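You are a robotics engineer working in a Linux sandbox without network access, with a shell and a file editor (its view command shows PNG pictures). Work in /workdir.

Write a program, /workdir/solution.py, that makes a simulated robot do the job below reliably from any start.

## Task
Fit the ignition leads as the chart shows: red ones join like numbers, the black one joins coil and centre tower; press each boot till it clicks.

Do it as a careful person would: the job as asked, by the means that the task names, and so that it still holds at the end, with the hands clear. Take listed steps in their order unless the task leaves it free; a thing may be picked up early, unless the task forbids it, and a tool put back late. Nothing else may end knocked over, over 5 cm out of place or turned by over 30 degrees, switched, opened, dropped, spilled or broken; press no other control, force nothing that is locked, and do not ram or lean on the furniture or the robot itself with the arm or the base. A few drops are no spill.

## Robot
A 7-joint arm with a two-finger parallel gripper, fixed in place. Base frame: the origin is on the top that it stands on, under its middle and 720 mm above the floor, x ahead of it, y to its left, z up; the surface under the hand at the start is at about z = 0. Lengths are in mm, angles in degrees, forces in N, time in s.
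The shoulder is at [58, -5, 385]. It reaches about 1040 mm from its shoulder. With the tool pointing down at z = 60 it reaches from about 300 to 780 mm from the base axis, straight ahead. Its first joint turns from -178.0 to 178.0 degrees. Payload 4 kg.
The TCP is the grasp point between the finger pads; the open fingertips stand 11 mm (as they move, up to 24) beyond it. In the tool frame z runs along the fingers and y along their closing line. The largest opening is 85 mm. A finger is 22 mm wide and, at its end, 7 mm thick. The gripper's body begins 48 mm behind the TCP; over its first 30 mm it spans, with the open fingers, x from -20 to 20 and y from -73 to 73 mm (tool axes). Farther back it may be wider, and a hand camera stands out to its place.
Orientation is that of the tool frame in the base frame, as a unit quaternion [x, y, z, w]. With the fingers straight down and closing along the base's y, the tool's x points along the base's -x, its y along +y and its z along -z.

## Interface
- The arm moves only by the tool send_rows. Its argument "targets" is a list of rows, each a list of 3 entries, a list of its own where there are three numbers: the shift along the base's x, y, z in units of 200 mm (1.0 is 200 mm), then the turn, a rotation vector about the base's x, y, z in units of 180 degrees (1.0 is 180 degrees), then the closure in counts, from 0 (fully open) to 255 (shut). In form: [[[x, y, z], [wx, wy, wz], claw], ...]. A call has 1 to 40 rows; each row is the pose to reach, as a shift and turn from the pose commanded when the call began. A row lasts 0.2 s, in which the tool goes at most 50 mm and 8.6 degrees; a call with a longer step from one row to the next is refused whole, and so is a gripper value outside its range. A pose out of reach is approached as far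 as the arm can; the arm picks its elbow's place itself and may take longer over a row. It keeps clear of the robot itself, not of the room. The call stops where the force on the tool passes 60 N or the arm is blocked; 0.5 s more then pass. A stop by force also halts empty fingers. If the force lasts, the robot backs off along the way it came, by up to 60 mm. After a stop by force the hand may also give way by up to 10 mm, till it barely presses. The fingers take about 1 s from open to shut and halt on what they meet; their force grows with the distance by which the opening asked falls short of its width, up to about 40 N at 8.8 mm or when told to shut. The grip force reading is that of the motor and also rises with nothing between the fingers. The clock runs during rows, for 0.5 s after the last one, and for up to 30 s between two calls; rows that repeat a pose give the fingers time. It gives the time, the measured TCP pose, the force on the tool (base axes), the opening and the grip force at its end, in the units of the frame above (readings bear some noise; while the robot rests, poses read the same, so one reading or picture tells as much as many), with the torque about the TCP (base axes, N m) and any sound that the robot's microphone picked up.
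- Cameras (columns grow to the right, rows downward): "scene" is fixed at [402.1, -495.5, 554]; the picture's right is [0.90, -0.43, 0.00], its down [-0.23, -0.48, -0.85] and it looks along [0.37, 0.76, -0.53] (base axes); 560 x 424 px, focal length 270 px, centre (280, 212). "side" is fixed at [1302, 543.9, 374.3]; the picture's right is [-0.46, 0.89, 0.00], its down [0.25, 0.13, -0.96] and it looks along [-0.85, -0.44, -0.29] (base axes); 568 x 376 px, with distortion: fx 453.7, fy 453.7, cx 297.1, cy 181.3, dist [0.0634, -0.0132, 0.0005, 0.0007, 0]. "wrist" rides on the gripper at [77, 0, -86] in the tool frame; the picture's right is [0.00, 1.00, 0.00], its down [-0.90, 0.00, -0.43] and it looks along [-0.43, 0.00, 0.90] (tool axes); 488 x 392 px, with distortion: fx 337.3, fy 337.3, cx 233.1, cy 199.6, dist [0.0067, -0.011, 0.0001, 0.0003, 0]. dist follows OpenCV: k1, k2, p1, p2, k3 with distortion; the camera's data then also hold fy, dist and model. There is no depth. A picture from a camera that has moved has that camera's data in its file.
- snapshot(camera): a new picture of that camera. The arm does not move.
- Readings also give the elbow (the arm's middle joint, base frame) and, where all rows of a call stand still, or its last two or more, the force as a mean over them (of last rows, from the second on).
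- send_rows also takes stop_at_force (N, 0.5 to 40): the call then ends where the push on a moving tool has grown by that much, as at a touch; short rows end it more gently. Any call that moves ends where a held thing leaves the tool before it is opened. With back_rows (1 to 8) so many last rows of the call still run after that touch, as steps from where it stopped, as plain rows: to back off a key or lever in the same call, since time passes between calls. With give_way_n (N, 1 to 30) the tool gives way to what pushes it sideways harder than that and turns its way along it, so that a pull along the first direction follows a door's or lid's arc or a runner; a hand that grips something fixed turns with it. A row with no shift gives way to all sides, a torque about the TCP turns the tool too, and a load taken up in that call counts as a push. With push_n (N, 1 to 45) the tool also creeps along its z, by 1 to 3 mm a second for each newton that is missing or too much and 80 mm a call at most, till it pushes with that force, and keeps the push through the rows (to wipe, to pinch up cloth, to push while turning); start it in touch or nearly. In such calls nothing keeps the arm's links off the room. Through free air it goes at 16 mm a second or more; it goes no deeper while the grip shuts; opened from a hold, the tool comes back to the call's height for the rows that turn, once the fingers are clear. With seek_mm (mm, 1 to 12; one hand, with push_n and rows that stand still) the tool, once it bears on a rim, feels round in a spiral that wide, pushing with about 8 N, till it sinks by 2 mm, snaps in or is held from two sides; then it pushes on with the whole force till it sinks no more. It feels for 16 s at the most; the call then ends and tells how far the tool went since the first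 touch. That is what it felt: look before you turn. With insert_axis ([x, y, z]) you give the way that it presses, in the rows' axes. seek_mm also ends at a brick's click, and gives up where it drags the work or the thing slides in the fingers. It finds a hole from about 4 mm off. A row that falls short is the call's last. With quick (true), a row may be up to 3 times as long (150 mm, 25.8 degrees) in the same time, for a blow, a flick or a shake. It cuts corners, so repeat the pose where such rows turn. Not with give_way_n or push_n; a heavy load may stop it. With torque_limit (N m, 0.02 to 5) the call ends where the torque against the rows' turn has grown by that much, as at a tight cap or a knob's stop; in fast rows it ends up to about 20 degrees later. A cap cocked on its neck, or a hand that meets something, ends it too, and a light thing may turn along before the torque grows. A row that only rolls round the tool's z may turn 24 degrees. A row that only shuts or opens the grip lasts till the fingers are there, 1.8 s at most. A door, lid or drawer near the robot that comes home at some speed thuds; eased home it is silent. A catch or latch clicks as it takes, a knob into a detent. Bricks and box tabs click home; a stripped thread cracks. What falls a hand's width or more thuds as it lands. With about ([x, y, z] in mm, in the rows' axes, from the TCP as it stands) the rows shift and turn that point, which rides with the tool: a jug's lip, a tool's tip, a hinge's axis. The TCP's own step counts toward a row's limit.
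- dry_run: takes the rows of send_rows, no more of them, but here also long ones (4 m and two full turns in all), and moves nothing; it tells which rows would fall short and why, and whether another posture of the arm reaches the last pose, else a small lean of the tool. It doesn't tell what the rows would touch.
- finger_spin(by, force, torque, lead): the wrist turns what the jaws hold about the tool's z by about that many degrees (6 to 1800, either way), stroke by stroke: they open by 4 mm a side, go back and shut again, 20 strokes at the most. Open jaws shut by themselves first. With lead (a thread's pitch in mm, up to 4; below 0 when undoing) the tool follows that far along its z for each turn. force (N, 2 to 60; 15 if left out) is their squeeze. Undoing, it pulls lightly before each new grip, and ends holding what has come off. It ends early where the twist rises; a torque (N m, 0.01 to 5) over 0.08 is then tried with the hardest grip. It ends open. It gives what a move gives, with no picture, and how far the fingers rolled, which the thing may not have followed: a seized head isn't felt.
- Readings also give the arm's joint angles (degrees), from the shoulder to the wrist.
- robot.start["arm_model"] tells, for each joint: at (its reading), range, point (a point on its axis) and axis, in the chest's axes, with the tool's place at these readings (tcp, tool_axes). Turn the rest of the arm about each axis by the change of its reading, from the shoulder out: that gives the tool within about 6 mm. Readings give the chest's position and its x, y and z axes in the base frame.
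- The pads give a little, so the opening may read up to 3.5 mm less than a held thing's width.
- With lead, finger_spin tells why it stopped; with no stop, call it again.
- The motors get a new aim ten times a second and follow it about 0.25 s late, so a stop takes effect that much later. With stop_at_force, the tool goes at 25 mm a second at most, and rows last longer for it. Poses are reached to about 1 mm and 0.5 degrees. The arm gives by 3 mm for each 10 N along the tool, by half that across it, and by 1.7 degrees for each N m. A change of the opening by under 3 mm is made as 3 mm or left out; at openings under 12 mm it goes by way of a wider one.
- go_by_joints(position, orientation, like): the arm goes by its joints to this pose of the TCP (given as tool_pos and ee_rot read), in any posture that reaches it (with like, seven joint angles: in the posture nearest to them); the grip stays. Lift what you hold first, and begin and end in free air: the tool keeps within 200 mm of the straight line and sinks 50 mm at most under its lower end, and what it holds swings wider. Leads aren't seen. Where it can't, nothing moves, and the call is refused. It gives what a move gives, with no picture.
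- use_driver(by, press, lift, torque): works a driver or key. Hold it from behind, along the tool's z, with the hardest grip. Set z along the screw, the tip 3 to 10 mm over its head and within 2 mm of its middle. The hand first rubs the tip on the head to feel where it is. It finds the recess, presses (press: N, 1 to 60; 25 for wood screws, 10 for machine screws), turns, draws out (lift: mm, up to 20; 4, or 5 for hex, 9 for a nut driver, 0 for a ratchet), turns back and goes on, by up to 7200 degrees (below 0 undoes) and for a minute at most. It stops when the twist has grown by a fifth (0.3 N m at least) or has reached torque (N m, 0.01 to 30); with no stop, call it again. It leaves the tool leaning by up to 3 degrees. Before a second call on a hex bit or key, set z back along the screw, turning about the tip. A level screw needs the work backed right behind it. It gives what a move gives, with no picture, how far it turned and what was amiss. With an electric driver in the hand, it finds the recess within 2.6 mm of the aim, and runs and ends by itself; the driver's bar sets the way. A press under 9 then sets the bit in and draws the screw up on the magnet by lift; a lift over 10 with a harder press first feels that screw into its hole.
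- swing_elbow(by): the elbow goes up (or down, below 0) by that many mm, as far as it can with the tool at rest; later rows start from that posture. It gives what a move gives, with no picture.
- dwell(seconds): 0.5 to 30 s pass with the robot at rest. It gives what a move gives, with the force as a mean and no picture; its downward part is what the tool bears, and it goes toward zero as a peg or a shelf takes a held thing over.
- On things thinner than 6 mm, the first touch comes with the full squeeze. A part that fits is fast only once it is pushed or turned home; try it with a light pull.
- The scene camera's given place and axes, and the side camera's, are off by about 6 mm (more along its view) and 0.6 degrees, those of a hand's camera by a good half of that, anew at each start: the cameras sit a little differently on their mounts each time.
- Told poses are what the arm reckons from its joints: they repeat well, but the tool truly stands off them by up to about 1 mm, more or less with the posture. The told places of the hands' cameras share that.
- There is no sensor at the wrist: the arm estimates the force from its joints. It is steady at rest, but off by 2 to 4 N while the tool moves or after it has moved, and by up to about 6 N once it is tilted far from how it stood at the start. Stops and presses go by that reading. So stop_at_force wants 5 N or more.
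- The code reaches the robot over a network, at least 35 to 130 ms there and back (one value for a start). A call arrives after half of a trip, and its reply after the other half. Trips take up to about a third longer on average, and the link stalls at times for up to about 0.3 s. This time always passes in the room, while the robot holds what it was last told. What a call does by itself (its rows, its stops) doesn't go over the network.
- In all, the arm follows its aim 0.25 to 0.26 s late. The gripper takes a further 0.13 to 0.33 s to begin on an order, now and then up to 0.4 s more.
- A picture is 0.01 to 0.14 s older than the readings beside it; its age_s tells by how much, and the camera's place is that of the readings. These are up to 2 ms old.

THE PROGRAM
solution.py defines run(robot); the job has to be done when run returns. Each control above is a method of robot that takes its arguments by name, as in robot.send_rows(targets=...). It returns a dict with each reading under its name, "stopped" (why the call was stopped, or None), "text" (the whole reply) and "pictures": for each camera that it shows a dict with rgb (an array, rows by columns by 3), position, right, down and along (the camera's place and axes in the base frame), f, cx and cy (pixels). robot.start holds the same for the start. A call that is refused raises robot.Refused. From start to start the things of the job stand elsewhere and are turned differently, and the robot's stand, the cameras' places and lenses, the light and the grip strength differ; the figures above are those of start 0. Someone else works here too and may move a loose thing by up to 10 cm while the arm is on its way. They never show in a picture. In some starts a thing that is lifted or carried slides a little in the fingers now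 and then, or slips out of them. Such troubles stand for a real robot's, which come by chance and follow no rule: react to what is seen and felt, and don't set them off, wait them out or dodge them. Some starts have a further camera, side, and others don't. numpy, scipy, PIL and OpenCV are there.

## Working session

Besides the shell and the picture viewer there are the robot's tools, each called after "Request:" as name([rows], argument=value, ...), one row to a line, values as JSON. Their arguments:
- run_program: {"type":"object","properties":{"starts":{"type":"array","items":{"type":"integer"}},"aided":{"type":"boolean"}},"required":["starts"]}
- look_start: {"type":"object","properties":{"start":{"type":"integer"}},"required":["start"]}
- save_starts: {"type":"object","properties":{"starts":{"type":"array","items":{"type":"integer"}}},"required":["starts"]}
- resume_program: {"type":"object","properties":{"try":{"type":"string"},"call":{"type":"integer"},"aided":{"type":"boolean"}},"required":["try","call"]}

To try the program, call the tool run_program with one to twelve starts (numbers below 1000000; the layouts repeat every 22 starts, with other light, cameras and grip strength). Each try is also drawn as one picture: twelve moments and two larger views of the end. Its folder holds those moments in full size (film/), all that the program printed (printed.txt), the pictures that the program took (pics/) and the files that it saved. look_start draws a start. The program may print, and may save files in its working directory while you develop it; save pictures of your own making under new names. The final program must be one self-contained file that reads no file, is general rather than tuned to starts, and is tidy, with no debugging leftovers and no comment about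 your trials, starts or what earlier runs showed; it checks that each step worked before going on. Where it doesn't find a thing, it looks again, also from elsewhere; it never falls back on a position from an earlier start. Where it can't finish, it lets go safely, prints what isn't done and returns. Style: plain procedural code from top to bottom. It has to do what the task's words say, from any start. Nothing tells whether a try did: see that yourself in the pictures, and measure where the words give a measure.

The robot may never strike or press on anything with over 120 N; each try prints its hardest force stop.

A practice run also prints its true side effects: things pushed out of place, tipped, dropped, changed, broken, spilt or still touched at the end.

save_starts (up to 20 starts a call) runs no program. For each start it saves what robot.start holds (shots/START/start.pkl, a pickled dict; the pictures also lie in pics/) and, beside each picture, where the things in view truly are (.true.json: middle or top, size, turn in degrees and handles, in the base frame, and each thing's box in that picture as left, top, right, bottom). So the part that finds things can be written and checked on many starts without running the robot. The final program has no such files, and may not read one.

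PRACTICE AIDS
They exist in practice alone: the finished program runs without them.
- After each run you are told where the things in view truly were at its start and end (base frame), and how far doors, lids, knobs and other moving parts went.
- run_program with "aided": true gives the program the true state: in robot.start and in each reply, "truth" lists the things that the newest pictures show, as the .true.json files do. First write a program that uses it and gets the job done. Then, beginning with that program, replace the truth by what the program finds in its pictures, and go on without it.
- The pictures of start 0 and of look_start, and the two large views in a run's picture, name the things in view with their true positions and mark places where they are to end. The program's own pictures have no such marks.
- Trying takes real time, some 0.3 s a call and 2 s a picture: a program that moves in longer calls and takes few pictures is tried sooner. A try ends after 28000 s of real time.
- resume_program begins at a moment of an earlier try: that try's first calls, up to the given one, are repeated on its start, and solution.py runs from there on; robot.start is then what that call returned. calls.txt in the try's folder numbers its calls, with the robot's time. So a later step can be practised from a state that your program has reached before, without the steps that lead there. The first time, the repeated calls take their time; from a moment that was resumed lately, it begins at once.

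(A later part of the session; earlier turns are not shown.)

Request:
run_program(starts=[232,254,241,263,218,240,216,213,215,205,220,204], aided=true)

```text
start 232: the program ran to its end; ended at 1233 s after 536 calls; force stops 0; side effects: none; picture: runs/024_start232/film.png
truly, at the start (base frame, mm): red ignition lead middle [398.0, 132.0, 4.0]; red lead boot middle [649.0, 155.0, 8.0], turned -85.0 degrees; red lead boot middle [147.0, 109.0, 8.0], turned -88.0 degrees; red ignition lead middle [531.0, 63.0, 11.0]; red lead boot middle [776.0, 106.0, 8.0], turned 90.0 degrees; red lead boot middle [300.0, -32.0, 18.0], turned -64.0 degrees; red ignition lead middle [484.0, 79.0, 4.0]; red lead boot middle [736.0, 75.0, 8.0], turned -91.0 degrees; red lead boot middle [232.0, 83.0, 8.0], turned -91.0 degrees; red ignition lead middle [651.0, 2.0, 4.0]; red lead boot middle [901.0, -27.0, 8.0], turned -96.0 degrees; red lead boot middle [400.0, 28.0, 8.0], turned -95.0 degrees; black ignition lead middle [407.0, -38.0, 10.0]; black lead boot middle [562.0, -61.0, 16.0], turned 83.0 degrees; black lead boot middle [251.0, -18.0, 8.0], turned -97.0 degrees; lead chart middle [496.0, -307.0, 133.0], turned 173.0 degrees
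truly, at the end (base frame, mm): red ignition lead middle [612.0, -98.0, 215.0]; red lead boot middle [770.0, -105.0, 99.0], turned -57.0 degrees; red lead boot middle [453.0, -83.0, 119.0], turned 12.0 degrees; red ignition lead middle [542.0, -126.0, 237.0]; red lead boot middle [626.0, -106.0, 99.0], turned -157.0 degrees; red lead boot middle [453.0, -129.0, 119.0], turned 111.0 degrees; red ignition lead middle [553.0, -101.0, 223.0]; red lead boot middle [698.0, -106.0, 99.0], turned -157.0 degrees; red lead boot middle [407.0, -83.0, 119.0], turned 127.0 degrees; red ignition lead middle [487.0, -132.0, 236.0]; red lead boot middle [554.0, -106.0, 99.0], turned -77.0 degrees; red lead boot middle [407.0, -129.0, 119.0], turned 84.0 degrees; black ignition lead middle [355.0, -113.0, 209.0]; black lead boot middle [285.0, -106.0, 135.0], turned -81.0 degrees; black lead boot middle [430.0, -106.0, 127.0], turned 150.0 degrees
All five leads are fitted.
fitted 10 misses 3 time 1232.8 link room 104

start 254: the program ran to its end; ended at 1358 s after 591 calls; force stops 0; side effects: none; picture: runs/024_start254/film.png
truly, at the start (base frame, mm): red ignition lead middle [398.0, 132.0, 4.0]; red lead boot middle [649.0, 155.0, 8.0], turned -85.0 degrees; red lead boot middle [147.0, 109.0, 8.0], turned -88.0 degrees; red ignition lead middle [531.0, 63.0, 11.0]; red lead boot middle [776.0, 106.0, 8.0], turned 90.0 degrees; red lead boot middle [300.0, -32.0, 18.0], turned -64.0 degrees; red ignition lead middle [484.0, 79.0, 4.0]; red lead boot middle [736.0, 75.0, 8.0], turned -91.0 degrees; red lead boot middle [232.0, 83.0, 8.0], turned -91.0 degrees; red ignition lead middle [651.0, 2.0, 4.0]; red lead boot middle [901.0, -27.0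, 8.0], turned -96.0 degrees; red lead boot middle [400.0, 28.0, 8.0], turned -95.0 degrees; black ignition lead middle [407.0, -38.0, 10.0]; black lead boot middle [562.0, -61.0, 16.0], turned 83.0 degrees; black lead boot middle [251.0, -18.0, 8.0], turned -97.0 degrees; lead chart middle [496.0, -307.0, 133.0], turned 173.0 degrees
truly, at the end (base frame, mm): red ignition lead middle [482.0, -128.0, 237.0]; red lead boot middle [554.0, -106.0, 99.0], turned -66.0 degrees; red lead boot middle [407.0, -129.0, 120.0], turned 4.0 degrees; red ignition lead middle [541.0, -126.0, 237.0]; red lead boot middle [626.0, -106.0, 99.0], turned -133.0 degrees; red lead boot middle [453.0, -129.0, 119.0], turned 93.0 degrees; red ignition lead middle [553.0, -101.0, 222.0]; red lead boot middle [698.0, -106.0, 99.0], turned -67.0 degrees; red lead boot middle [407.0, -83.0, 119.0], turned 57.0 degrees; red ignition lead middle [612.0, -99.0, 215.0]; red lead boot middle [770.0, -106.0, 99.0], turned -57.0 degrees; red lead boot middle [453.0, -82.0, 119.0], turned 44.0 degrees; black ignition lead middle [357.0, -111.0, 209.0]; black lead boot middle [285.0, -106.0, 135.0], turned -70.0 degrees; black lead boot middle [430.0, -106.0, 127.0], turned 150.0 degrees
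All five leads are fitted.
fitted 10 misses 4 time 1358.0 link room 97

start 241: the program ran to its end; ended at 1156 s after 531 calls; force stops 0; side effects: none; picture: runs/024_start241/film.png
truly, at the start (base frame, mm): red ignition lead middle [484.0, 276.0, 9.0]; red lead boot middle [272.0, 141.0, 9.0], turned 125.0 degrees; red lead boot middle [711.0, 385.0, 8.0], turned -66.0 degrees; red ignition lead middle [452.0, 133.0, 4.0]; red lead boot middle [287.0, -58.0, 8.0], turned 139.0 degrees; red lead boot middle [624.0, 316.0, 8.0], turned 133.0 degrees; red ignition lead middle [519.0, 273.0, 4.0]; red lead boot middle [346.0, 90.0, 8.0], turned 132.0 degrees; red lead boot middle [692.0, 455.0, 8.0], turned 131.0 degrees; red ignition lead middle [367.0, 211.0, 4.0]; red lead boot middle [178.0, 44.0, 8.0], turned 131.0 degrees; red lead boot middle [559.0, 375.0, 8.0], turned 130.0 degrees; black ignition lead middle [509.0, 365.0, 5.0]; black lead boot middle [393.0, 259.0, 8.0], turned 132.0 degrees; black lead boot middle [625.0, 470.0, 8.0], turned 132.0 degrees
truly, at the end (base frame, mm): red ignition lead middle [314.0, 317.0, 222.0]; red lead boot middle [209.0, 218.0, 99.0], turned 68.0 degrees; red lead boot middle [431.0, 408.0, 119.0], turned -2.0 degrees; red ignition lead middle [347.0, 387.0, 237.0]; red lead boot middle [311.0, 320.0, 100.0], turned 138.0 degrees; red lead boot middle [399.0, 440.0, 119.0], turned -152.0 degrees; red ignition lead middle [273.0, 273.0, 216.0]; red lead boot middle [158.0, 167.0, 100.0], turned 168.0 degrees; red lead boot middle [398.0, 374.0, 119.0], turned -77.0 degrees; red ignition lead middle [302.0, 346.0, 236.0]; red lead boot middle [259.0, 269.0, 99.0], turned 158.0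 degrees; red lead boot middle [366.0, 408.0, 119.0], turned -96.0 degrees; black ignition lead middle [448.0, 462.0, 210.0]; black lead boot middle [501.0, 510.0, 135.0], turned -167.0 degrees; black lead boot middle [399.0, 408.0, 127.0], turned -32.0 degrees
All five leads are fitted.
fitted 10 misses 3 time 1155.7 link room 125

start 263: the program ran to its end; ended at 1055 s after 464 calls; force stops 0; side effects: none; picture: runs/024_start263/film.png
truly, at the start (base frame, mm): red ignition lead middle [484.0, 276.0, 9.0]; red lead boot middle [272.0, 141.0, 9.0], turned 125.0 degrees; red lead boot middle [711.0, 385.0, 8.0], turned -66.0 degrees; red ignition lead middle [452.0, 133.0, 4.0]; red lead boot middle [287.0, -58.0, 8.0], turned 139.0 degrees; red lead boot middle [624.0, 316.0, 8.0], turned 133.0 degrees; red ignition lead middle [519.0, 273.0, 4.0]; red lead boot middle [346.0, 90.0, 8.0], turned 132.0 degrees; red lead boot middle [692.0, 455.0, 8.0], turned 131.0 degrees; red ignition lead middle [367.0, 211.0, 4.0]; red lead boot middle [178.0, 44.0, 8.0], turned 131.0 degrees; red lead boot middle [559.0, 375.0, 8.0], turned 130.0 degrees; black ignition lead middle [509.0, 365.0, 5.0]; black lead boot middle [393.0, 259.0, 8.0], turned 132.0 degrees; black lead boot middle [625.0, 470.0, 8.0], turned 132.0 degrees
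truly, at the end (base frame, mm): red ignition lead middle [315.0, 318.0, 222.0]; red lead boot middle [209.0, 218.0, 99.0], turned 112.0 degrees; red lead boot middle [432.0, 408.0, 119.0], turned -48.0 degrees; red ignition lead middle [345.0, 387.0, 237.0]; red lead boot middle [311.0, 320.0, 100.0], turned 138.0 degrees; red lead boot middle [398.0, 441.0, 119.0], turned -111.0 degrees; red ignition lead middle [274.0, 274.0, 216.0]; red lead boot middle [158.0, 167.0, 101.0], turned 167.0 degrees; red lead boot middle [398.0, 375.0, 119.0], turned -94.0 degrees; red ignition lead middle [305.0, 342.0, 237.0]; red lead boot middle [260.0, 269.0, 101.0], turned 157.0 degrees; red lead boot middle [366.0, 407.0, 119.0], turned -106.0 degrees; black ignition lead middle [447.0, 467.0, 209.0]; black lead boot middle [501.0, 510.0, 135.0], turned 173.0 degrees; black lead boot middle [399.0, 408.0, 127.0], turned -21.0 degrees
All five leads are fitted.
fitted 10 misses 1 time 1054.8 link room 119

start 218: the program ran to its end; ended at 1307 s after 686 calls; force stops 0; side effects: ig red1 a on the floor; ig red1 b on the floor; picture: runs/024_start218/film.png
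truly, at the start (base frame, mm): red ignition lead middle [553.0, 19.0, -9.0]; red lead boot middle [739.0, -16.0, -137.0], turned -35.0 degrees; red lead boot middle [324.0, 94.0, 8.0], turned 66.0 degrees; red ignition lead middle [721.0, -224.0, 8.0]; red lead boot middle [885.0, -415.0, 8.0], turned -136.0 degrees; red lead boot middle [594.0, -11.0, 24.0], turned -146.0 degrees; red ignition lead middle [616.0, -99.0, 4.0]; red lead boot middle [811.0, -258.0, 8.0], turned -128.0 degrees; red lead boot middle [422.0, 62.0, 8.0], turned -130.0 degrees; red ignition lead middle [625.0, -227.0, 4.0]; red lead boot middle [804.0, -404.0, 8.0], turned -135.0 degrees; red lead boot middle [446.0, -49.0, 8.0], turned -135.0 degrees; black ignition lead middle [459.0, -105.0, 5.0]; black lead boot middle [560.0, -225.0, 8.0], turned -140.0 degrees; black lead boot middle [358.0, 16.0, 8.0], turned -140.0 degrees
truly, at the end (base frame, mm): red ignition lead middle [457.0, 347.0, -716.0]; red lead boot middle [213.0, 285.0, -712.0], turned 106.0 degrees; red lead boot middle [702.0, 408.0, -712.0], turned 105.0 degrees; red ignition lead middle [433.0, -259.0, 237.0]; red lead boot middle [493.0, -290.0, 99.0], turned -46.0 degrees; red lead boot middle [373.0, -202.0, 119.0], turned 74.0 degrees; red ignition lead middle [504.0, -278.0, 222.0]; red lead boot middle [595.0, -392.0, 99.0], turned -161.0 degrees; red lead boot middle [406.0, -169.0, 119.0], turned -103.0 degrees; red ignition lead middle [475.0, -293.0, 236.0]; red lead boot middle [545.0, -341.0, 99.0], turned -112.0 degrees; red lead boot middle [405.0, -236.0, 119.0], turned -83.0 degrees; black ignition lead middle [355.0, -153.0, 210.0]; black lead boot middle [304.0, -100.0, 135.0], turned -36.0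 degrees; black lead boot middle [405.0, -202.0, 127.0], turned 88.0 degrees
Not done: no boot is fitted on plug 1, tower 1.
fitted 8 misses 13 time 1306.8 link room 106

start 240: the program ran to its end; ended at 1513 s after 652 calls; force stops 0; side effects: none; picture: runs/024_start240/film.png
truly, at the start (base frame, mm): red ignition lead middle [553.0, 19.0, -9.0]; red lead boot middle [738.0, -16.0, -137.0], turned -35.0 degrees; red lead boot middle [324.0, 94.0, 8.0], turned 66.0 degrees; red ignition lead middle [721.0, -224.0, 8.0]; red lead boot middle [885.0, -415.0, 8.0], turned -136.0 degrees; red lead boot middle [594.0, -11.0, 24.0], turned -146.0 degrees; red ignition lead middle [616.0, -99.0, 4.0]; red lead boot middle [811.0, -258.0, 8.0], turned -128.0 degrees; red lead boot middle [422.0, 62.0, 8.0], turned -130.0 degrees; red ignition lead middle [625.0, -227.0, 4.0]; red lead boot middle [804.0, -404.0, 8.0], turned -135.0 degrees; red lead boot middle [446.0, -49.0, 8.0], turned -135.0 degrees; black ignition lead middle [459.0, -105.0, 5.0]; black lead boot middle [560.0, -225.0, 8.0], turned -140.0 degrees; black lead boot middle [358.0, 16.0, 8.0], turned -140.0 degrees; lead chart middle [405.0, -452.0, 133.0], turned 134.0 degrees
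truly, at the end (base frame, mm): red ignition lead middle [510.0, -273.0, 220.0]; red lead boot middle [595.0, -392.0, 99.0], turned 165.0 degrees; red lead boot middle [406.0, -169.0, 119.0], turned -55.0 degrees; red ignition lead middle [433.0, -258.0, 237.0]; red lead boot middle [493.0, -290.0, 99.0], turned -70.0 degrees; red lead boot middle [373.0, -202.0, 119.0], turned 60.0 degrees; red ignition lead middle [546.0, -314.0, 213.0]; red lead boot middle [438.0, -202.0, 120.0], turned -124.0 degrees; red lead boot middle [646.0, -443.0, 99.0], turned -12.0 degrees; red ignition lead middle [473.0, -292.0, 236.0]; red lead boot middle [544.0, -341.0, 99.0], turned -113.0 degrees; red lead boot middle [406.0, -235.0, 119.0], turned -62.0 degrees; black ignition lead middle [354.0, -153.0, 210.0]; black lead boot middle [304.0, -100.0, 135.0], turned -2.0 degrees; black lead boot middle [405.0, -202.0, 127.0], turned 58.0 degrees
All five leads are fitted.
fitted 10 misses 4 time 1513.1 link room 108

start 216: the program ran to its end; ended at 1056 s after 488 calls; force stops 0; side effects: none; picture: runs/024_start216/film.png
truly, at the start (base frame, mm): red ignition lead middle [603.0, -102.0, 4.0]; red lead boot middle [783.0, -278.0, 8.0], turned -134.0 degrees; red lead boot middle [423.0, 74.0, 8.0], turned -134.0 degrees; red ignition lead middle [629.0, -194.0, 4.0]; red lead boot middle [812.0, -367.0, 8.0], turned -134.0 degrees; red lead boot middle [447.0, -20.0, 8.0], turned -134.0 degrees; red ignition lead middle [475.0, -158.0, 4.0]; red lead boot middle [636.0, -352.0, 8.0], turned -140.0 degrees; red lead boot middle [322.0, 42.0, 8.0], turned -143.0 degrees; red ignition lead middle [549.0, -216.0, 8.0]; red lead boot middle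 [738.0, -383.0, 8.0], turned -133.0 degrees; red lead boot middle [345.0, -71.0, 23.0], turned -110.0 degrees; black ignition lead middle [431.0, -162.0, 5.0]; black lead boot middle [546.0, -269.0, 8.0], turned -133.0 degrees; black lead boot middle [316.0, -55.0, 8.0], turned -133.0 degrees
truly, at the end (base frame, mm): red ignition lead middle [392.0, -289.0, 237.0]; red lead boot middle [458.0, -325.0, 99.0], turned -123.0 degrees; red lead boot middle [337.0, -238.0, 119.0], turned -16.0 degrees; red ignition lead middle [506.0, -359.0, 215.0]; red lead boot middle [611.0, -477.0, 99.0], turned -93.0 degrees; red lead boot middle [404.0, -238.0, 119.0], turned -33.0 degrees; red ignition lead middle [462.0, -321.0, 221.0]; red lead boot middle [560.0, -427.0, 99.0], turned -103.0 degrees; red lead boot middle [370.0, -205.0, 119.0], turned -2.0 degrees; red ignition lead middle [435.0, -331.0, 236.0]; red lead boot middle [509.0, -376.0, 99.0], turned -113.0 degrees; red lead boot middle [370.0, -271.0, 119.0], turned -1.0 degrees; black ignition lead middle [318.0, -189.0, 211.0]; black lead boot middle [268.0, -135.0, 135.0], turned -90.0 degrees; black lead boot middle [369.0, -238.0, 127.0], turned 93.0 degrees
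All five leads are fitted.
fitted 10 misses 1 time 1055.8 link room 119

start 213: the program ran to its end; ended at 1304 s after 680 calls; force stops 0; side effects: none; picture: runs/024_start213/film.png
truly, at the start (base frame, mm): red ignition lead middle [607.0, 147.0, 4.0]; red lead boot middle [438.0, -40.0, 8.0], turned 138.0 degrees; red lead boot middle [776.0, 334.0, 8.0], turned 138.0 degrees; red ignition lead middle [447.0, 83.0, 4.0]; red lead boot middle [241.0, -63.0, 8.0], turned 125.0 degrees; red lead boot middle [653.0, 228.0, 8.0], turned 125.0 degrees; red ignition lead middle [586.0, 272.0, 11.0]; red lead boot middle [540.0, 28.0, 9.0], turned 1.0 degrees; red lead boot middle [692.0, 497.0, 9.0], turned 146.0 degrees; red ignition lead middle [542.0, 214.0, 4.0]; red lead boot middle [357.0, 45.0, 8.0], turned 141.0 degrees; red lead boot middle [738.0, 372.0, 8.0], turned 132.0 degrees; black ignition lead middle [560.0, 266.0, 5.0]; black lead boot middle [441.0, 164.0, 8.0], turned 134.0 degrees; black lead boot middle [689.0, 355.0, 8.0], turned 122.0 degrees
truly, at the end (base frame, mm): red ignition lead middle [377.0, 272.0, 236.0]; red lead boot middle [331.0, 198.0, 99.0], turned 158.0 degrees; red lead boot middle [436.0, 337.0, 119.0], turned -141.0 degrees; red ignition lead middle [386.0, 246.0, 223.0]; red lead boot middle [280.0, 148.0, 99.0], turned 57.0 degrees; red lead boot middle [502.0, 337.0, 119.0], turned 2.0 degrees; red ignition lead middle [416.0, 315.0, 238.0]; red lead boot middle [381.0, 249.0, 99.0], turned 87.0 degrees; red lead boot middle [469.0, 370.0, 119.0], turned -35.0 degrees; red ignition lead middle [346.0, 203.0, 215.0]; red lead boot middle [229.0, 96.0, 99.0], turned 157.0 degrees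; red lead boot middle [469.0, 304.0, 119.0], turned -101.0 degrees; black ignition lead middle [518.0, 396.0, 209.0]; black lead boot middle [572.0, 439.0, 135.0], turned -168.0 degrees; black lead boot middle [469.0, 337.0, 127.0], turned -19.0 degrees
All five leads are fitted.
fitted 10 misses 1 time 1304.2 link room 88

start 215: the program ran to its end; ended at 1073 s after 480 calls; force stops 0; side effects: none; picture: runs/024_start215/film.png
truly, at the start (base frame, mm): red ignition lead middle [448.0, -118.0, 4.0]; red lead boot middle [608.0, -312.0, 8.0], turned -139.0 degrees; red lead boot middle [305.0, 89.0, 8.0], turned -148.0 degrees; red ignition lead middle [655.0, -201.0, 7.0]; red lead boot middle [855.0, -354.0, 8.0], turned -130.0 degrees; red lead boot middle [452.0, -52.0, 10.0], turned -136.0 degrees; red ignition lead middle [536.0, -99.0, 4.0]; red lead boot middle [720.0, -269.0, 8.0], turned -126.0 degrees; red lead boot middle [372.0, 92.0, 8.0], turned -141.0 degrees; red ignition lead middle [552.0, -173.0, 6.0]; red lead boot middle [729.0, -352.0, 9.0], turned -140.0 degrees; red lead boot middle [375.0, 7.0, 9.0], turned 44.0 degrees; black ignition lead middle [388.0, -102.0, 5.0]; black lead boot middle [502.0, -211.0, 8.0], turned -134.0 degrees; black lead boot middle [275.0, 7.0, 8.0], turned -134.0 degrees; lead chart middle [342.0, -504.0, 133.0], turned 138.0 degrees
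truly, at the end (base frame, mm): red ignition lead middle [390.0, -290.0, 237.0]; red lead boot middle [458.0, -325.0, 100.0], turned -113.0 degrees; red lead boot middle [337.0, -238.0, 119.0], turned -46.0 degrees; red ignition lead middle [435.0, -331.0, 236.0]; red lead boot middle [509.0, -376.0, 99.0], turned -113.0 degrees; red lead boot middle [370.0, -271.0, 119.0], turned -31.0 degrees; red ignition lead middle [506.0, -362.0, 215.0]; red lead boot middle [611.0, -478.0, 99.0], turned -93.0 degrees; red lead boot middle [404.0, -238.0, 119.0], turned -17.0 degrees; red ignition lead middle [463.0, -320.0, 221.0]; red lead boot middle [560.0, -427.0, 99.0], turned -58.0 degrees; red lead boot middle [370.0, -205.0, 120.0], turned -43.0 degrees; black ignition lead middle [318.0, -190.0, 211.0]; black lead boot middle [370.0, -238.0, 127.0], turned -101.0 degrees; black lead boot middle [269.0, -135.0, 135.0], turned 107.0 degrees
All five leads are fitted.
fitted 10 misses 1 time 1073.0 link room 115

start 205: the program ran to its end; ended at 1141 s after 521 calls; force stops 0; side effects: none; picture: runs/024_start205/film.png
truly, at the start (base frame, mm): red ignition lead middle [488.0, -59.0, 5.0]; red lead boot middle [665.0, -235.0, 8.0], turned 39.0 degrees; red lead boot middle [280.0, 81.0, 9.0], turned -119.0 degrees; red ignition lead middle [559.0, -205.0, 4.0]; red lead boot middle [721.0, -390.0, 8.0], turned -153.0 degrees; red lead boot middle [347.0, -76.0, 8.0], turned -113.0 degrees; red ignition lead middle [506.0, -150.0, 8.0]; red lead boot middle [658.0, -351.0, 8.0], turned -141.0 degrees; red lead boot middle [362.0, 57.0, 10.0], turned -153.0 degrees; red ignition lead middle [531.0, -275.0, 4.0]; red lead boot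 middle [715.0, -446.0, 8.0], turned -133.0 degrees; red lead boot middle [346.0, -103.0, 8.0], turned -133.0 degrees; black ignition lead middle [379.0, -182.0, 5.0]; black lead boot middle [494.0, -289.0, 8.0], turned -133.0 degrees; black lead boot middle [265.0, -75.0, 8.0], turned -133.0 degrees
truly, at the end (base frame, mm): red ignition lead middle [468.0, -397.0, 216.0]; red lead boot middle [575.0, -513.0, 99.0], turned -137.0 degrees; red lead boot middle [368.0, -273.0, 119.0], turned 35.0 degrees; red ignition lead middle [426.0, -354.0, 221.0]; red lead boot middle [525.0, -462.0, 100.0], turned -102.0 degrees; red lead boot middle [335.0, -240.0, 119.0], turned -31.0 degrees; red ignition lead middle [355.0, -323.0, 238.0]; red lead boot middle [423.0, -361.0, 100.0], turned -123.0 degrees; red lead boot middle [302.0, -273.0, 120.0], turned -17.0 degrees; red ignition lead middle [399.0, -366.0, 236.0]; red lead boot middle [473.0, -412.0, 99.0], turned -112.0 degrees; red lead boot middle [335.0, -306.0, 119.0], turned -62.0 degrees; black ignition lead middle [275.0, -225.0, 208.0]; black lead boot middle [233.0, -170.0, 135.0], turned -116.0 degrees; black lead boot middle [335.0, -273.0, 127.0], turned 81.0 degrees
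All five leads are fitted.
fitted 10 misses 2 time 1141.0 link room 111

start 220: the program ran to its end; ended at 1106 s after 510 calls; force stops 0; side effects: none; picture: runs/024_start220/film.png
truly, at the start (base frame, mm): red ignition lead middle [631.0, 135.0, 4.0]; red lead boot middle [459.0, -50.0, 8.0], turned 137.0 degrees; red lead boot middle [802.0, 319.0, 8.0], turned 137.0 degrees; red ignition lead middle [544.0, 94.0, 4.0]; red lead boot middle [370.0, -88.0, 8.0], turned 136.0 degrees; red lead boot middle [719.0, 276.0, 8.0], turned 136.0 degrees; red ignition lead middle [596.0, 233.0, 4.0]; red lead boot middle [427.0, 45.0, 8.0], turned 138.0 degrees; red lead boot middle [765.0, 420.0, 8.0], turned 138.0 degrees; red ignition lead middle [438.0, 142.0, 4.0]; red lead boot middle [245.0, -20.0, 8.0], turned 130.0 degrees; red lead boot middle [630.0, 305.0, 8.0], turned 130.0 degrees; black ignition lead middle [559.0, 271.0, 5.0]; black lead boot middle [439.0, 169.0, 8.0], turned 130.0 degrees; black lead boot middle [678.0, 372.0, 8.0], turned 130.0 degrees
truly, at the end (base frame, mm): red ignition lead middle [345.0, 202.0, 215.0]; red lead boot middle [229.0, 96.0, 99.0], turned 157.0 degrees; red lead boot middle [469.0, 304.0, 119.0], turned -88.0 degrees; red ignition lead middle [384.0, 243.0, 221.0]; red lead boot middle [280.0, 148.0, 99.0], turned -143.0 degrees; red lead boot middle [502.0, 337.0, 119.0], turned -21.0 degrees; red ignition lead middle [378.0, 270.0, 236.0]; red lead boot middle [331.0, 198.0, 99.0], turned 157.0 degrees; red lead boot middle [436.0, 337.0, 119.0], turned -98.0 degrees; red ignition lead middle [416.0, 315.0, 238.0]; red lead boot middle [382.0, 249.0, 100.0], turned 147.0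 degrees; red lead boot middle [469.0, 370.0, 119.0], turned -65.0 degrees; black ignition lead middle [518.0, 391.0, 210.0]; black lead boot middle [572.0, 439.0, 135.0], turned -156.0 degrees; black lead boot middle [469.0, 337.0, 127.0], turned -31.0 degrees
All five leads are fitted.
fitted 10 misses 1 time 1105.8 link room 132

start 204: the program ran to its end; ended at 1561 s after 829 calls; force stops 0; side effects: none; picture: runs/024_start204/film.png
truly, at the start (base frame, mm): red ignition lead middle [627.0, 158.0, 4.0]; red lead boot middle [465.0, -36.0, 8.0], turned 140.0 degrees; red lead boot middle [789.0, 351.0, 8.0], turned 140.0 degrees; red ignition lead middle [525.0, 68.0, 4.0]; red lead boot middle [357.0, -120.0, 8.0], turned 138.0 degrees; red lead boot middle [692.0, 257.0, 8.0], turned 138.0 degrees; red ignition lead middle [613.0, 272.0, 4.0]; red lead boot middle [450.0, 80.0, 8.0], turned 140.0 degrees; red lead boot middle [777.0, 464.0, 8.0], turned 140.0 degrees; red ignition lead middle [437.0, 100.0, 4.0]; red lead boot middle [268.0, -88.0, 8.0], turned 138.0 degrees; red lead boot middle [605.0, 287.0, 8.0], turned 138.0 degrees; black ignition lead middle [579.0, 301.0, 5.0]; black lead boot middle [470.0, 188.0, 8.0], turned 136.0 degrees; black lead boot middle [688.0, 414.0, 8.0], turned 136.0 degrees
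truly, at the end (base frame, mm): red ignition lead middle [387.0, 247.0, 221.0]; red lead boot middle [280.0, 147.0, 99.0], turned 157.0 degrees; red lead boot middle [502.0, 337.0, 119.0], turned -128.0 degrees; red ignition lead middle [415.0, 315.0, 237.0]; red lead boot middle [381.0, 249.0, 99.0], turned 138.0 degrees; red lead boot middle [469.0, 370.0, 119.0], turned -62.0 degrees; red ignition lead middle [343.0, 204.0, 215.0]; red lead boot middle [229.0, 96.0, 99.0], turned 157.0 degrees; red lead boot middle [469.0, 304.0, 119.0], turned -76.0 degrees; red ignition lead middle [376.0, 272.0, 236.0]; red lead boot middle [331.0, 198.0, 99.0], turned 157.0 degrees; red lead boot middle [436.0, 337.0, 119.0], turned -85.0 degrees; black ignition lead middle [517.0, 395.0, 209.0]; black lead boot middle [572.0, 439.0, 135.0], turned -144.0 degrees; black lead boot middle [469.0, 337.0, 127.0], turned -19.0 degrees
All five leads are fitted.
fitted 10 misses 2 time 1561.0 link room 138
```

```bash
cd /workdir && mkdir -p dev/src_v8 && cp src/* dev/src_v8/ && cut -c1-230 runs/024_start218/dev.txt | head -40; echo ......; cut -c1-230 runs/024_start240/dev.txt | head -30; echo ......; cut -c1-230 runs/022_start196/dev.txt | head -24
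```

```text
  25.1 calibrate [pic 6, cpu 0.6] True [ 406.4 -201.6    0. ] 134.94 [-1.2  3.6  2.7 -6.4  2.4 10.1]
  37.1 read_scene [pic 10, cpu 4.5] scene 0 high 371
        red -3  0.95 [-449. -138.    8.] z0.00 |  0.95 [ 105. -136.    8.] z0.00
        red 7  0.95 [-515. -188.    8.] z0.00 |  0.88 [  25. -278.   25.] z0.04
        red 25  0.95 [-350. -250.    8.] z0.00 |  0.75 [ 200. -196.    8.] z0.00
        red 284  0.96 [ 291. -143.    8.] z0.00
        black 35  0.86 [ 212. -122.    8.] z0.00 |  0.84 [-149.  -90.    8.] z0.00
  37.1 plan_fit [pic 10, cpu 0.9] tower 4 mouth [ 291. -143.    8.] slant 35 roll -0 depth 6.5 open 30 head 140 trail -107 e00 long 0 grasp -96.7 cost -12.3
  53.6 look_again [pic 13, cpu 0.7] 3
  53.6 read_scene [pic 13, cpu 4.4] scene 1 high 289
        red -3  0.95 [-449. -138.    8.] z0.00 |  0.95 [ 105. -136.    8.] z0.00
        red 7  0.96 [-514. -188.    8.] z0.00 |  0.88 [  25. -278.   26.] z0.06
        red 25  0.96 [-350. -250.    8.] z0.00 |  0.74 [ 200. -196.    8.] z0.00
        red 284  0.96 [ 291. -143.    8.] z0.00
        black 48  0.84 [ 212. -122.    8.] z0.00 |  0.83 [-149.  -90.    8.] z0.00
  53.6 plan_fit [pic 13, cpu 0.8] tower 4 mouth [ 291. -143.    8.] slant 35 roll -0 depth 6.5 open 30 head 140 trail -107 e00 long 0 grasp -99.0 cost -22.7
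  53.6 lead_in_way [pic 13, cpu 0.0] red [array([-514., -188.,    8.]), array([  25., -278.,   26.])]
  53.6 plan_move [pic 13, cpu 2.0] cost 4.5 red grip [-265. -197.   24.] z [-0.  0. -1.] end [ -97. -108.   36.] tail [ -16. -259.   22.]
  83.2   cable grip w 5.9 [pic 14]
 105.4 move_lead [pic 14, cpu 0.0] 
 125.5 read_scene [pic 18, cpu 4.6] scene 2 high 80
        red -5  0.95 [-449. -139.    8.] z0.00 |  0.94 [ 105. -136.    8.] z0.00
        red 21  0.96 [-351. -250.    8.] z0.00 |  0.78 [ 201. -196.    8.] z0.00
        red 113  0.83 [-337. -161.    9.] z-0.02 |  0.59 [ 188. -190.   30.] z0.56
        red 169  0.84 [  41. -358.    9.] z-0.16 |  0.50 [-296. -143.   12.] z0.66
        black 26  0.89 [ 211. -123.    8.] z0.00 |  0.88 [-149.  -82.    8.] z0.00
 125.5 plan_fit [pic 18, cpu 0.9] tower 4 mouth [  41. -358.    9.] slant 35 roll 0 depth 6.5 open 30 head 130 trail -152 e00 long 0 grasp -5.5 cost 9.3
 141.7 look_again [pic 21, cpu 0.6] 3
 141.7 read_scene [pic 21, cpu 5.1] scene 3 high 219
        red -6  0.96 [-449. -139.    8.] z0.00 |  0.94 [ 105. -136.    8.] z0.00
        red 22  0.96 [-350. -250.    8.] z0.00 |  0.77 [ 201. -196.    8.] z0.00
        red 32  0.84 [  41. -357.    9.] z-0.16 |  0.82 [-337. -161.    9.] z-0.00
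        red 166  0.56 [ 189. -191.   31.] z0.57 |  0.52 [-331. -146.  -12.] z-0.49
        black 42  0.89 [-149.  -81.    8.] z0.00 |  0.84 [ 211. -122.    8.] z0.00
 141.7 plan_fit [pic 21, cpu 1.0] tower 4 mouth [  41. -357.    9.] slant 45 roll -24 depth 6.5 open 30 head 130 trail -152 e00 long 0 grasp -6.7 cost -4.9
 173.0 look_closely [pic 24, cpu 0.6] True score 0.88 moved [-1.   0.5  0.3] open 30 err [-0.   0.6 -0.3] tilt 85 true 85
 180.1 take [pic 24, cpu 0.0] True w 17.6 miss [-0.4 -0.2 -0.1] held [ 9.6  0.  34. ] 45.2
 184.2   ! None ['heard: thud, thud, thud'] [ 1.7  1.4 -1.1] [-28.2  64.8 -20.1  80.  -33.5  52.   90.7] [  27.7 -330.4  109.4]
 201.2   above [pic 25]  w 17.6 true-model centre [ 0.7 -0.1 -0.1] tilt 1
 211.4 press [pic 25, cpu 0.0] home 3.9:0,-1,-1 6.8:0,-3,1 9.5:0,-2,3 13.2:0,-1,5 15.1:0,-1,11 19.4:0,-1,10*
......
  26.6 calibrate [pic 6, cpu 0.6] True [ 404.2 -203.3    0. ] 134.88 [-2.4  1.5  1.2 -2.4 -2.5 -0.6]
  39.1 read_scene [pic 10, cpu 5.1] scene 0 high 360
        red -9  0.97 [-449. -138.    8.] z0.00 |  0.95 [ 105. -136.    8.] z0.00
        red 2  0.97 [-514. -188.    8.] z0.00 |  0.89 [  25. -279.   25.] z0.04
        red 17  0.97 [-351. -250.    8.] z0.00 |  0.78 [ 200. -196.    8.] z0.00
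        red 283  0.97 [ 291. -143.    8.] z0.00
        black -5  0.95 [-150.  -91.    8.] z0.00 |  0.93 [ 212. -122.    8.] z0.00
  39.1 plan_fit [pic 10, cpu 1.0] tower 4 mouth [ 291. -143.    8.] slant 25 roll -0 depth 6.5 open 30 head 140 trail -107 e00 long 0 grasp -89.4 cost 5.2
  56.1 look_again [pic 13, cpu 0.7] 3
  56.1 read_scene [pic 13, cpu 5.7] scene 1 high 301
        red -9  0.97 [-449. -138.    8.] z0.00 |  0.96 [ 105. -136.    8.] z0.00
        red 4  0.97 [-514. -187.    8.] z0.00 |  0.89 [  25. -279.   25.] z0.05
        red 17  0.98 [-351. -250.    8.] z0.00 |  0.78 [ 201. -196.    8.] z0.00
        red 283  0.97 [ 291. -143.    8.] z0.00
        black -4  0.95 [-150.  -91.    8.] z0.00 |  0.94 [ 212. -122.    8.] z0.00
  56.1 plan_fit [pic 13, cpu 0.9] tower 4 mouth [ 291. -143.    8.] slant 35 roll -0 depth 6.5 open 30 head 140 trail -107 e00 long 0 grasp -99.0 cost -22.0
  56.1 lead_in_way [pic 13, cpu 0.0] red [array([-514., -187.,    8.]), array([  25., -279.,   25.])]
  56.1 plan_move [pic 13, cpu 1.9] cost 8.1 red grip [-299. -192.   25.] z [-0.6  0.1 -0.8] end [-116. -106.   31.] tail [ -17. -259.   22.]
  85.6   ! stopped in row 5: the force on the tool changed by as much as was asked; the commanded pose now lies on the row's line, as far along as the tool got [] [ 0.7 -0.6 -0.1] [  4.1  75.4  33.8  73.4 -15.4   7.8 -38.1] [-300.
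  88.6   cable grip w 5.9 [pic 14]
 104.3   ! stopped in row 3: the force on the tool changed by as much as was asked; the commanded pose now lies on the row's line, as far along as the tool got [] [1.  1.1 1.1] [  6.6  62.7  24.  120.2 -11.8 -31.  -34.4] [-114.8 -
 111.3 move_lead [pic 14, cpu 0.1] 
 133.2 read_scene [pic 18, cpu 4.8] scene 2 high 145
        red -10  0.97 [-448. -137.    8.] z0.00 |  0.96 [ 105. -136.    8.] z0.00
        red 16  0.97 [-351. -250.    8.] z0.00 |  0.79 [ 200. -196.    8.] z0.00
        red 23  0.98 [-364.  -89.    8.] z0.00 |  0.78 [ 100. -351.  -52.] z-0.58
        red 284  0.96 [ 287. -136.    9.] z0.01
        black -0  0.92 [-150.  -90.    8.] z0.00 |  0.92 [ 212. -122.    8.] z0.00
 133.2 plan_fit [pic 18, cpu 0.9] tower 4 mouth [ 287. -136.    9.] slant 35 roll -0 depth 6.5 open 30 head 140 trail -108 e00 long 0 grasp -93.9 cost -11.1
 149.4 look_again [pic 21, cpu 0.6] 3
......
  24.5 calibrate [pic 6, cpu 0.6] True [ 405.4 -204.1    0. ] 134.87 [ 4.9  2.5 -0.2  0.1  2.7 -0.6]
  37.0 read_scene [pic 10, cpu 4.1] scene 0 high 445
        red -6  0.96 [-449. -139.    8.] z0.00 |  0.94 [ 104. -136.    8.] z0.00
        red 9  0.92 [-513. -187.   10.] z0.04 |  0.89 [  25. -279.   24.] z0.04
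        red 23  0.95 [-350. -250.    8.] z0.00 |  0.75 [ 201. -196.    8.] z0.00
        red 285  0.95 [ 291. -143.    8.] z0.00
        black 0  0.95 [-149.  -90.    8.] z0.00 |  0.93 [ 212. -122.    8.] z0.00
  37.0 plan_fit [pic 10, cpu 0.9] tower 4 mouth [ 291. -143.    8.] slant 35 roll -0 depth 6.5 open 30 head 140 trail -107 e00 long 0 grasp -96.9 cost -12.7
  53.8 look_again [pic 13, cpu 0.7] 3
  53.8 read_scene [pic 13, cpu 5.4] scene 1 high 243
        red -7  0.96 [-449. -139.    8.] z0.00 |  0.95 [ 105. -136.    8.] z0.00
        red 7  0.94 [-513. -187.    8.] z0.00 |  0.89 [  25. -279.   25.] z0.05
        red 23  0.96 [-350. -250.    8.] z0.00 |  0.75 [ 201. -196.    8.] z0.00
        red 285  0.95 [ 291. -143.    8.] z0.00
        black 13  0.92 [-149.  -90.    8.] z0.00 |  0.91 [ 212. -122.    8.] z0.00
  53.8 plan_fit [pic 13, cpu 1.0] tower 4 mouth [ 291. -143.    8.] slant 35 roll -0 depth 6.5 open 30 head 140 trail -107 e00 long 0 grasp -99.0 cost -22.1
  53.8 lead_in_way [pic 13, cpu 0.0] red [array([-513., -187.,    8.]), array([  25., -279.,   25.])]
  53.8 plan_move [pic 13, cpu 2.0] cost 3.6 red grip [-234. -198.   24.] z [ 0. -0. -1.] end [ -65. -110.   36.] tail [ -25. -256.   22.]
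  83.9   cable grip w 6.0 [pic 14]
 106.1 move_lead [pic 14, cpu 0.0] 
 126.5 read_scene [pic 18, cpu 4.2] scene 2 high 104
        red -8  0.96 [-449. -139.    8.] z0.00 |  0.94 [ 104. -136.    8.] z0.00
        red 20  0.94 [ 167. -249.   23.] z-0.06 |  0.78 [-338. -156.    9.] z-0.02
        red 25  0.95 [-350. -250.    8.] z0.00 |  0.75 [ 200. -196.    8.] z0.00
```

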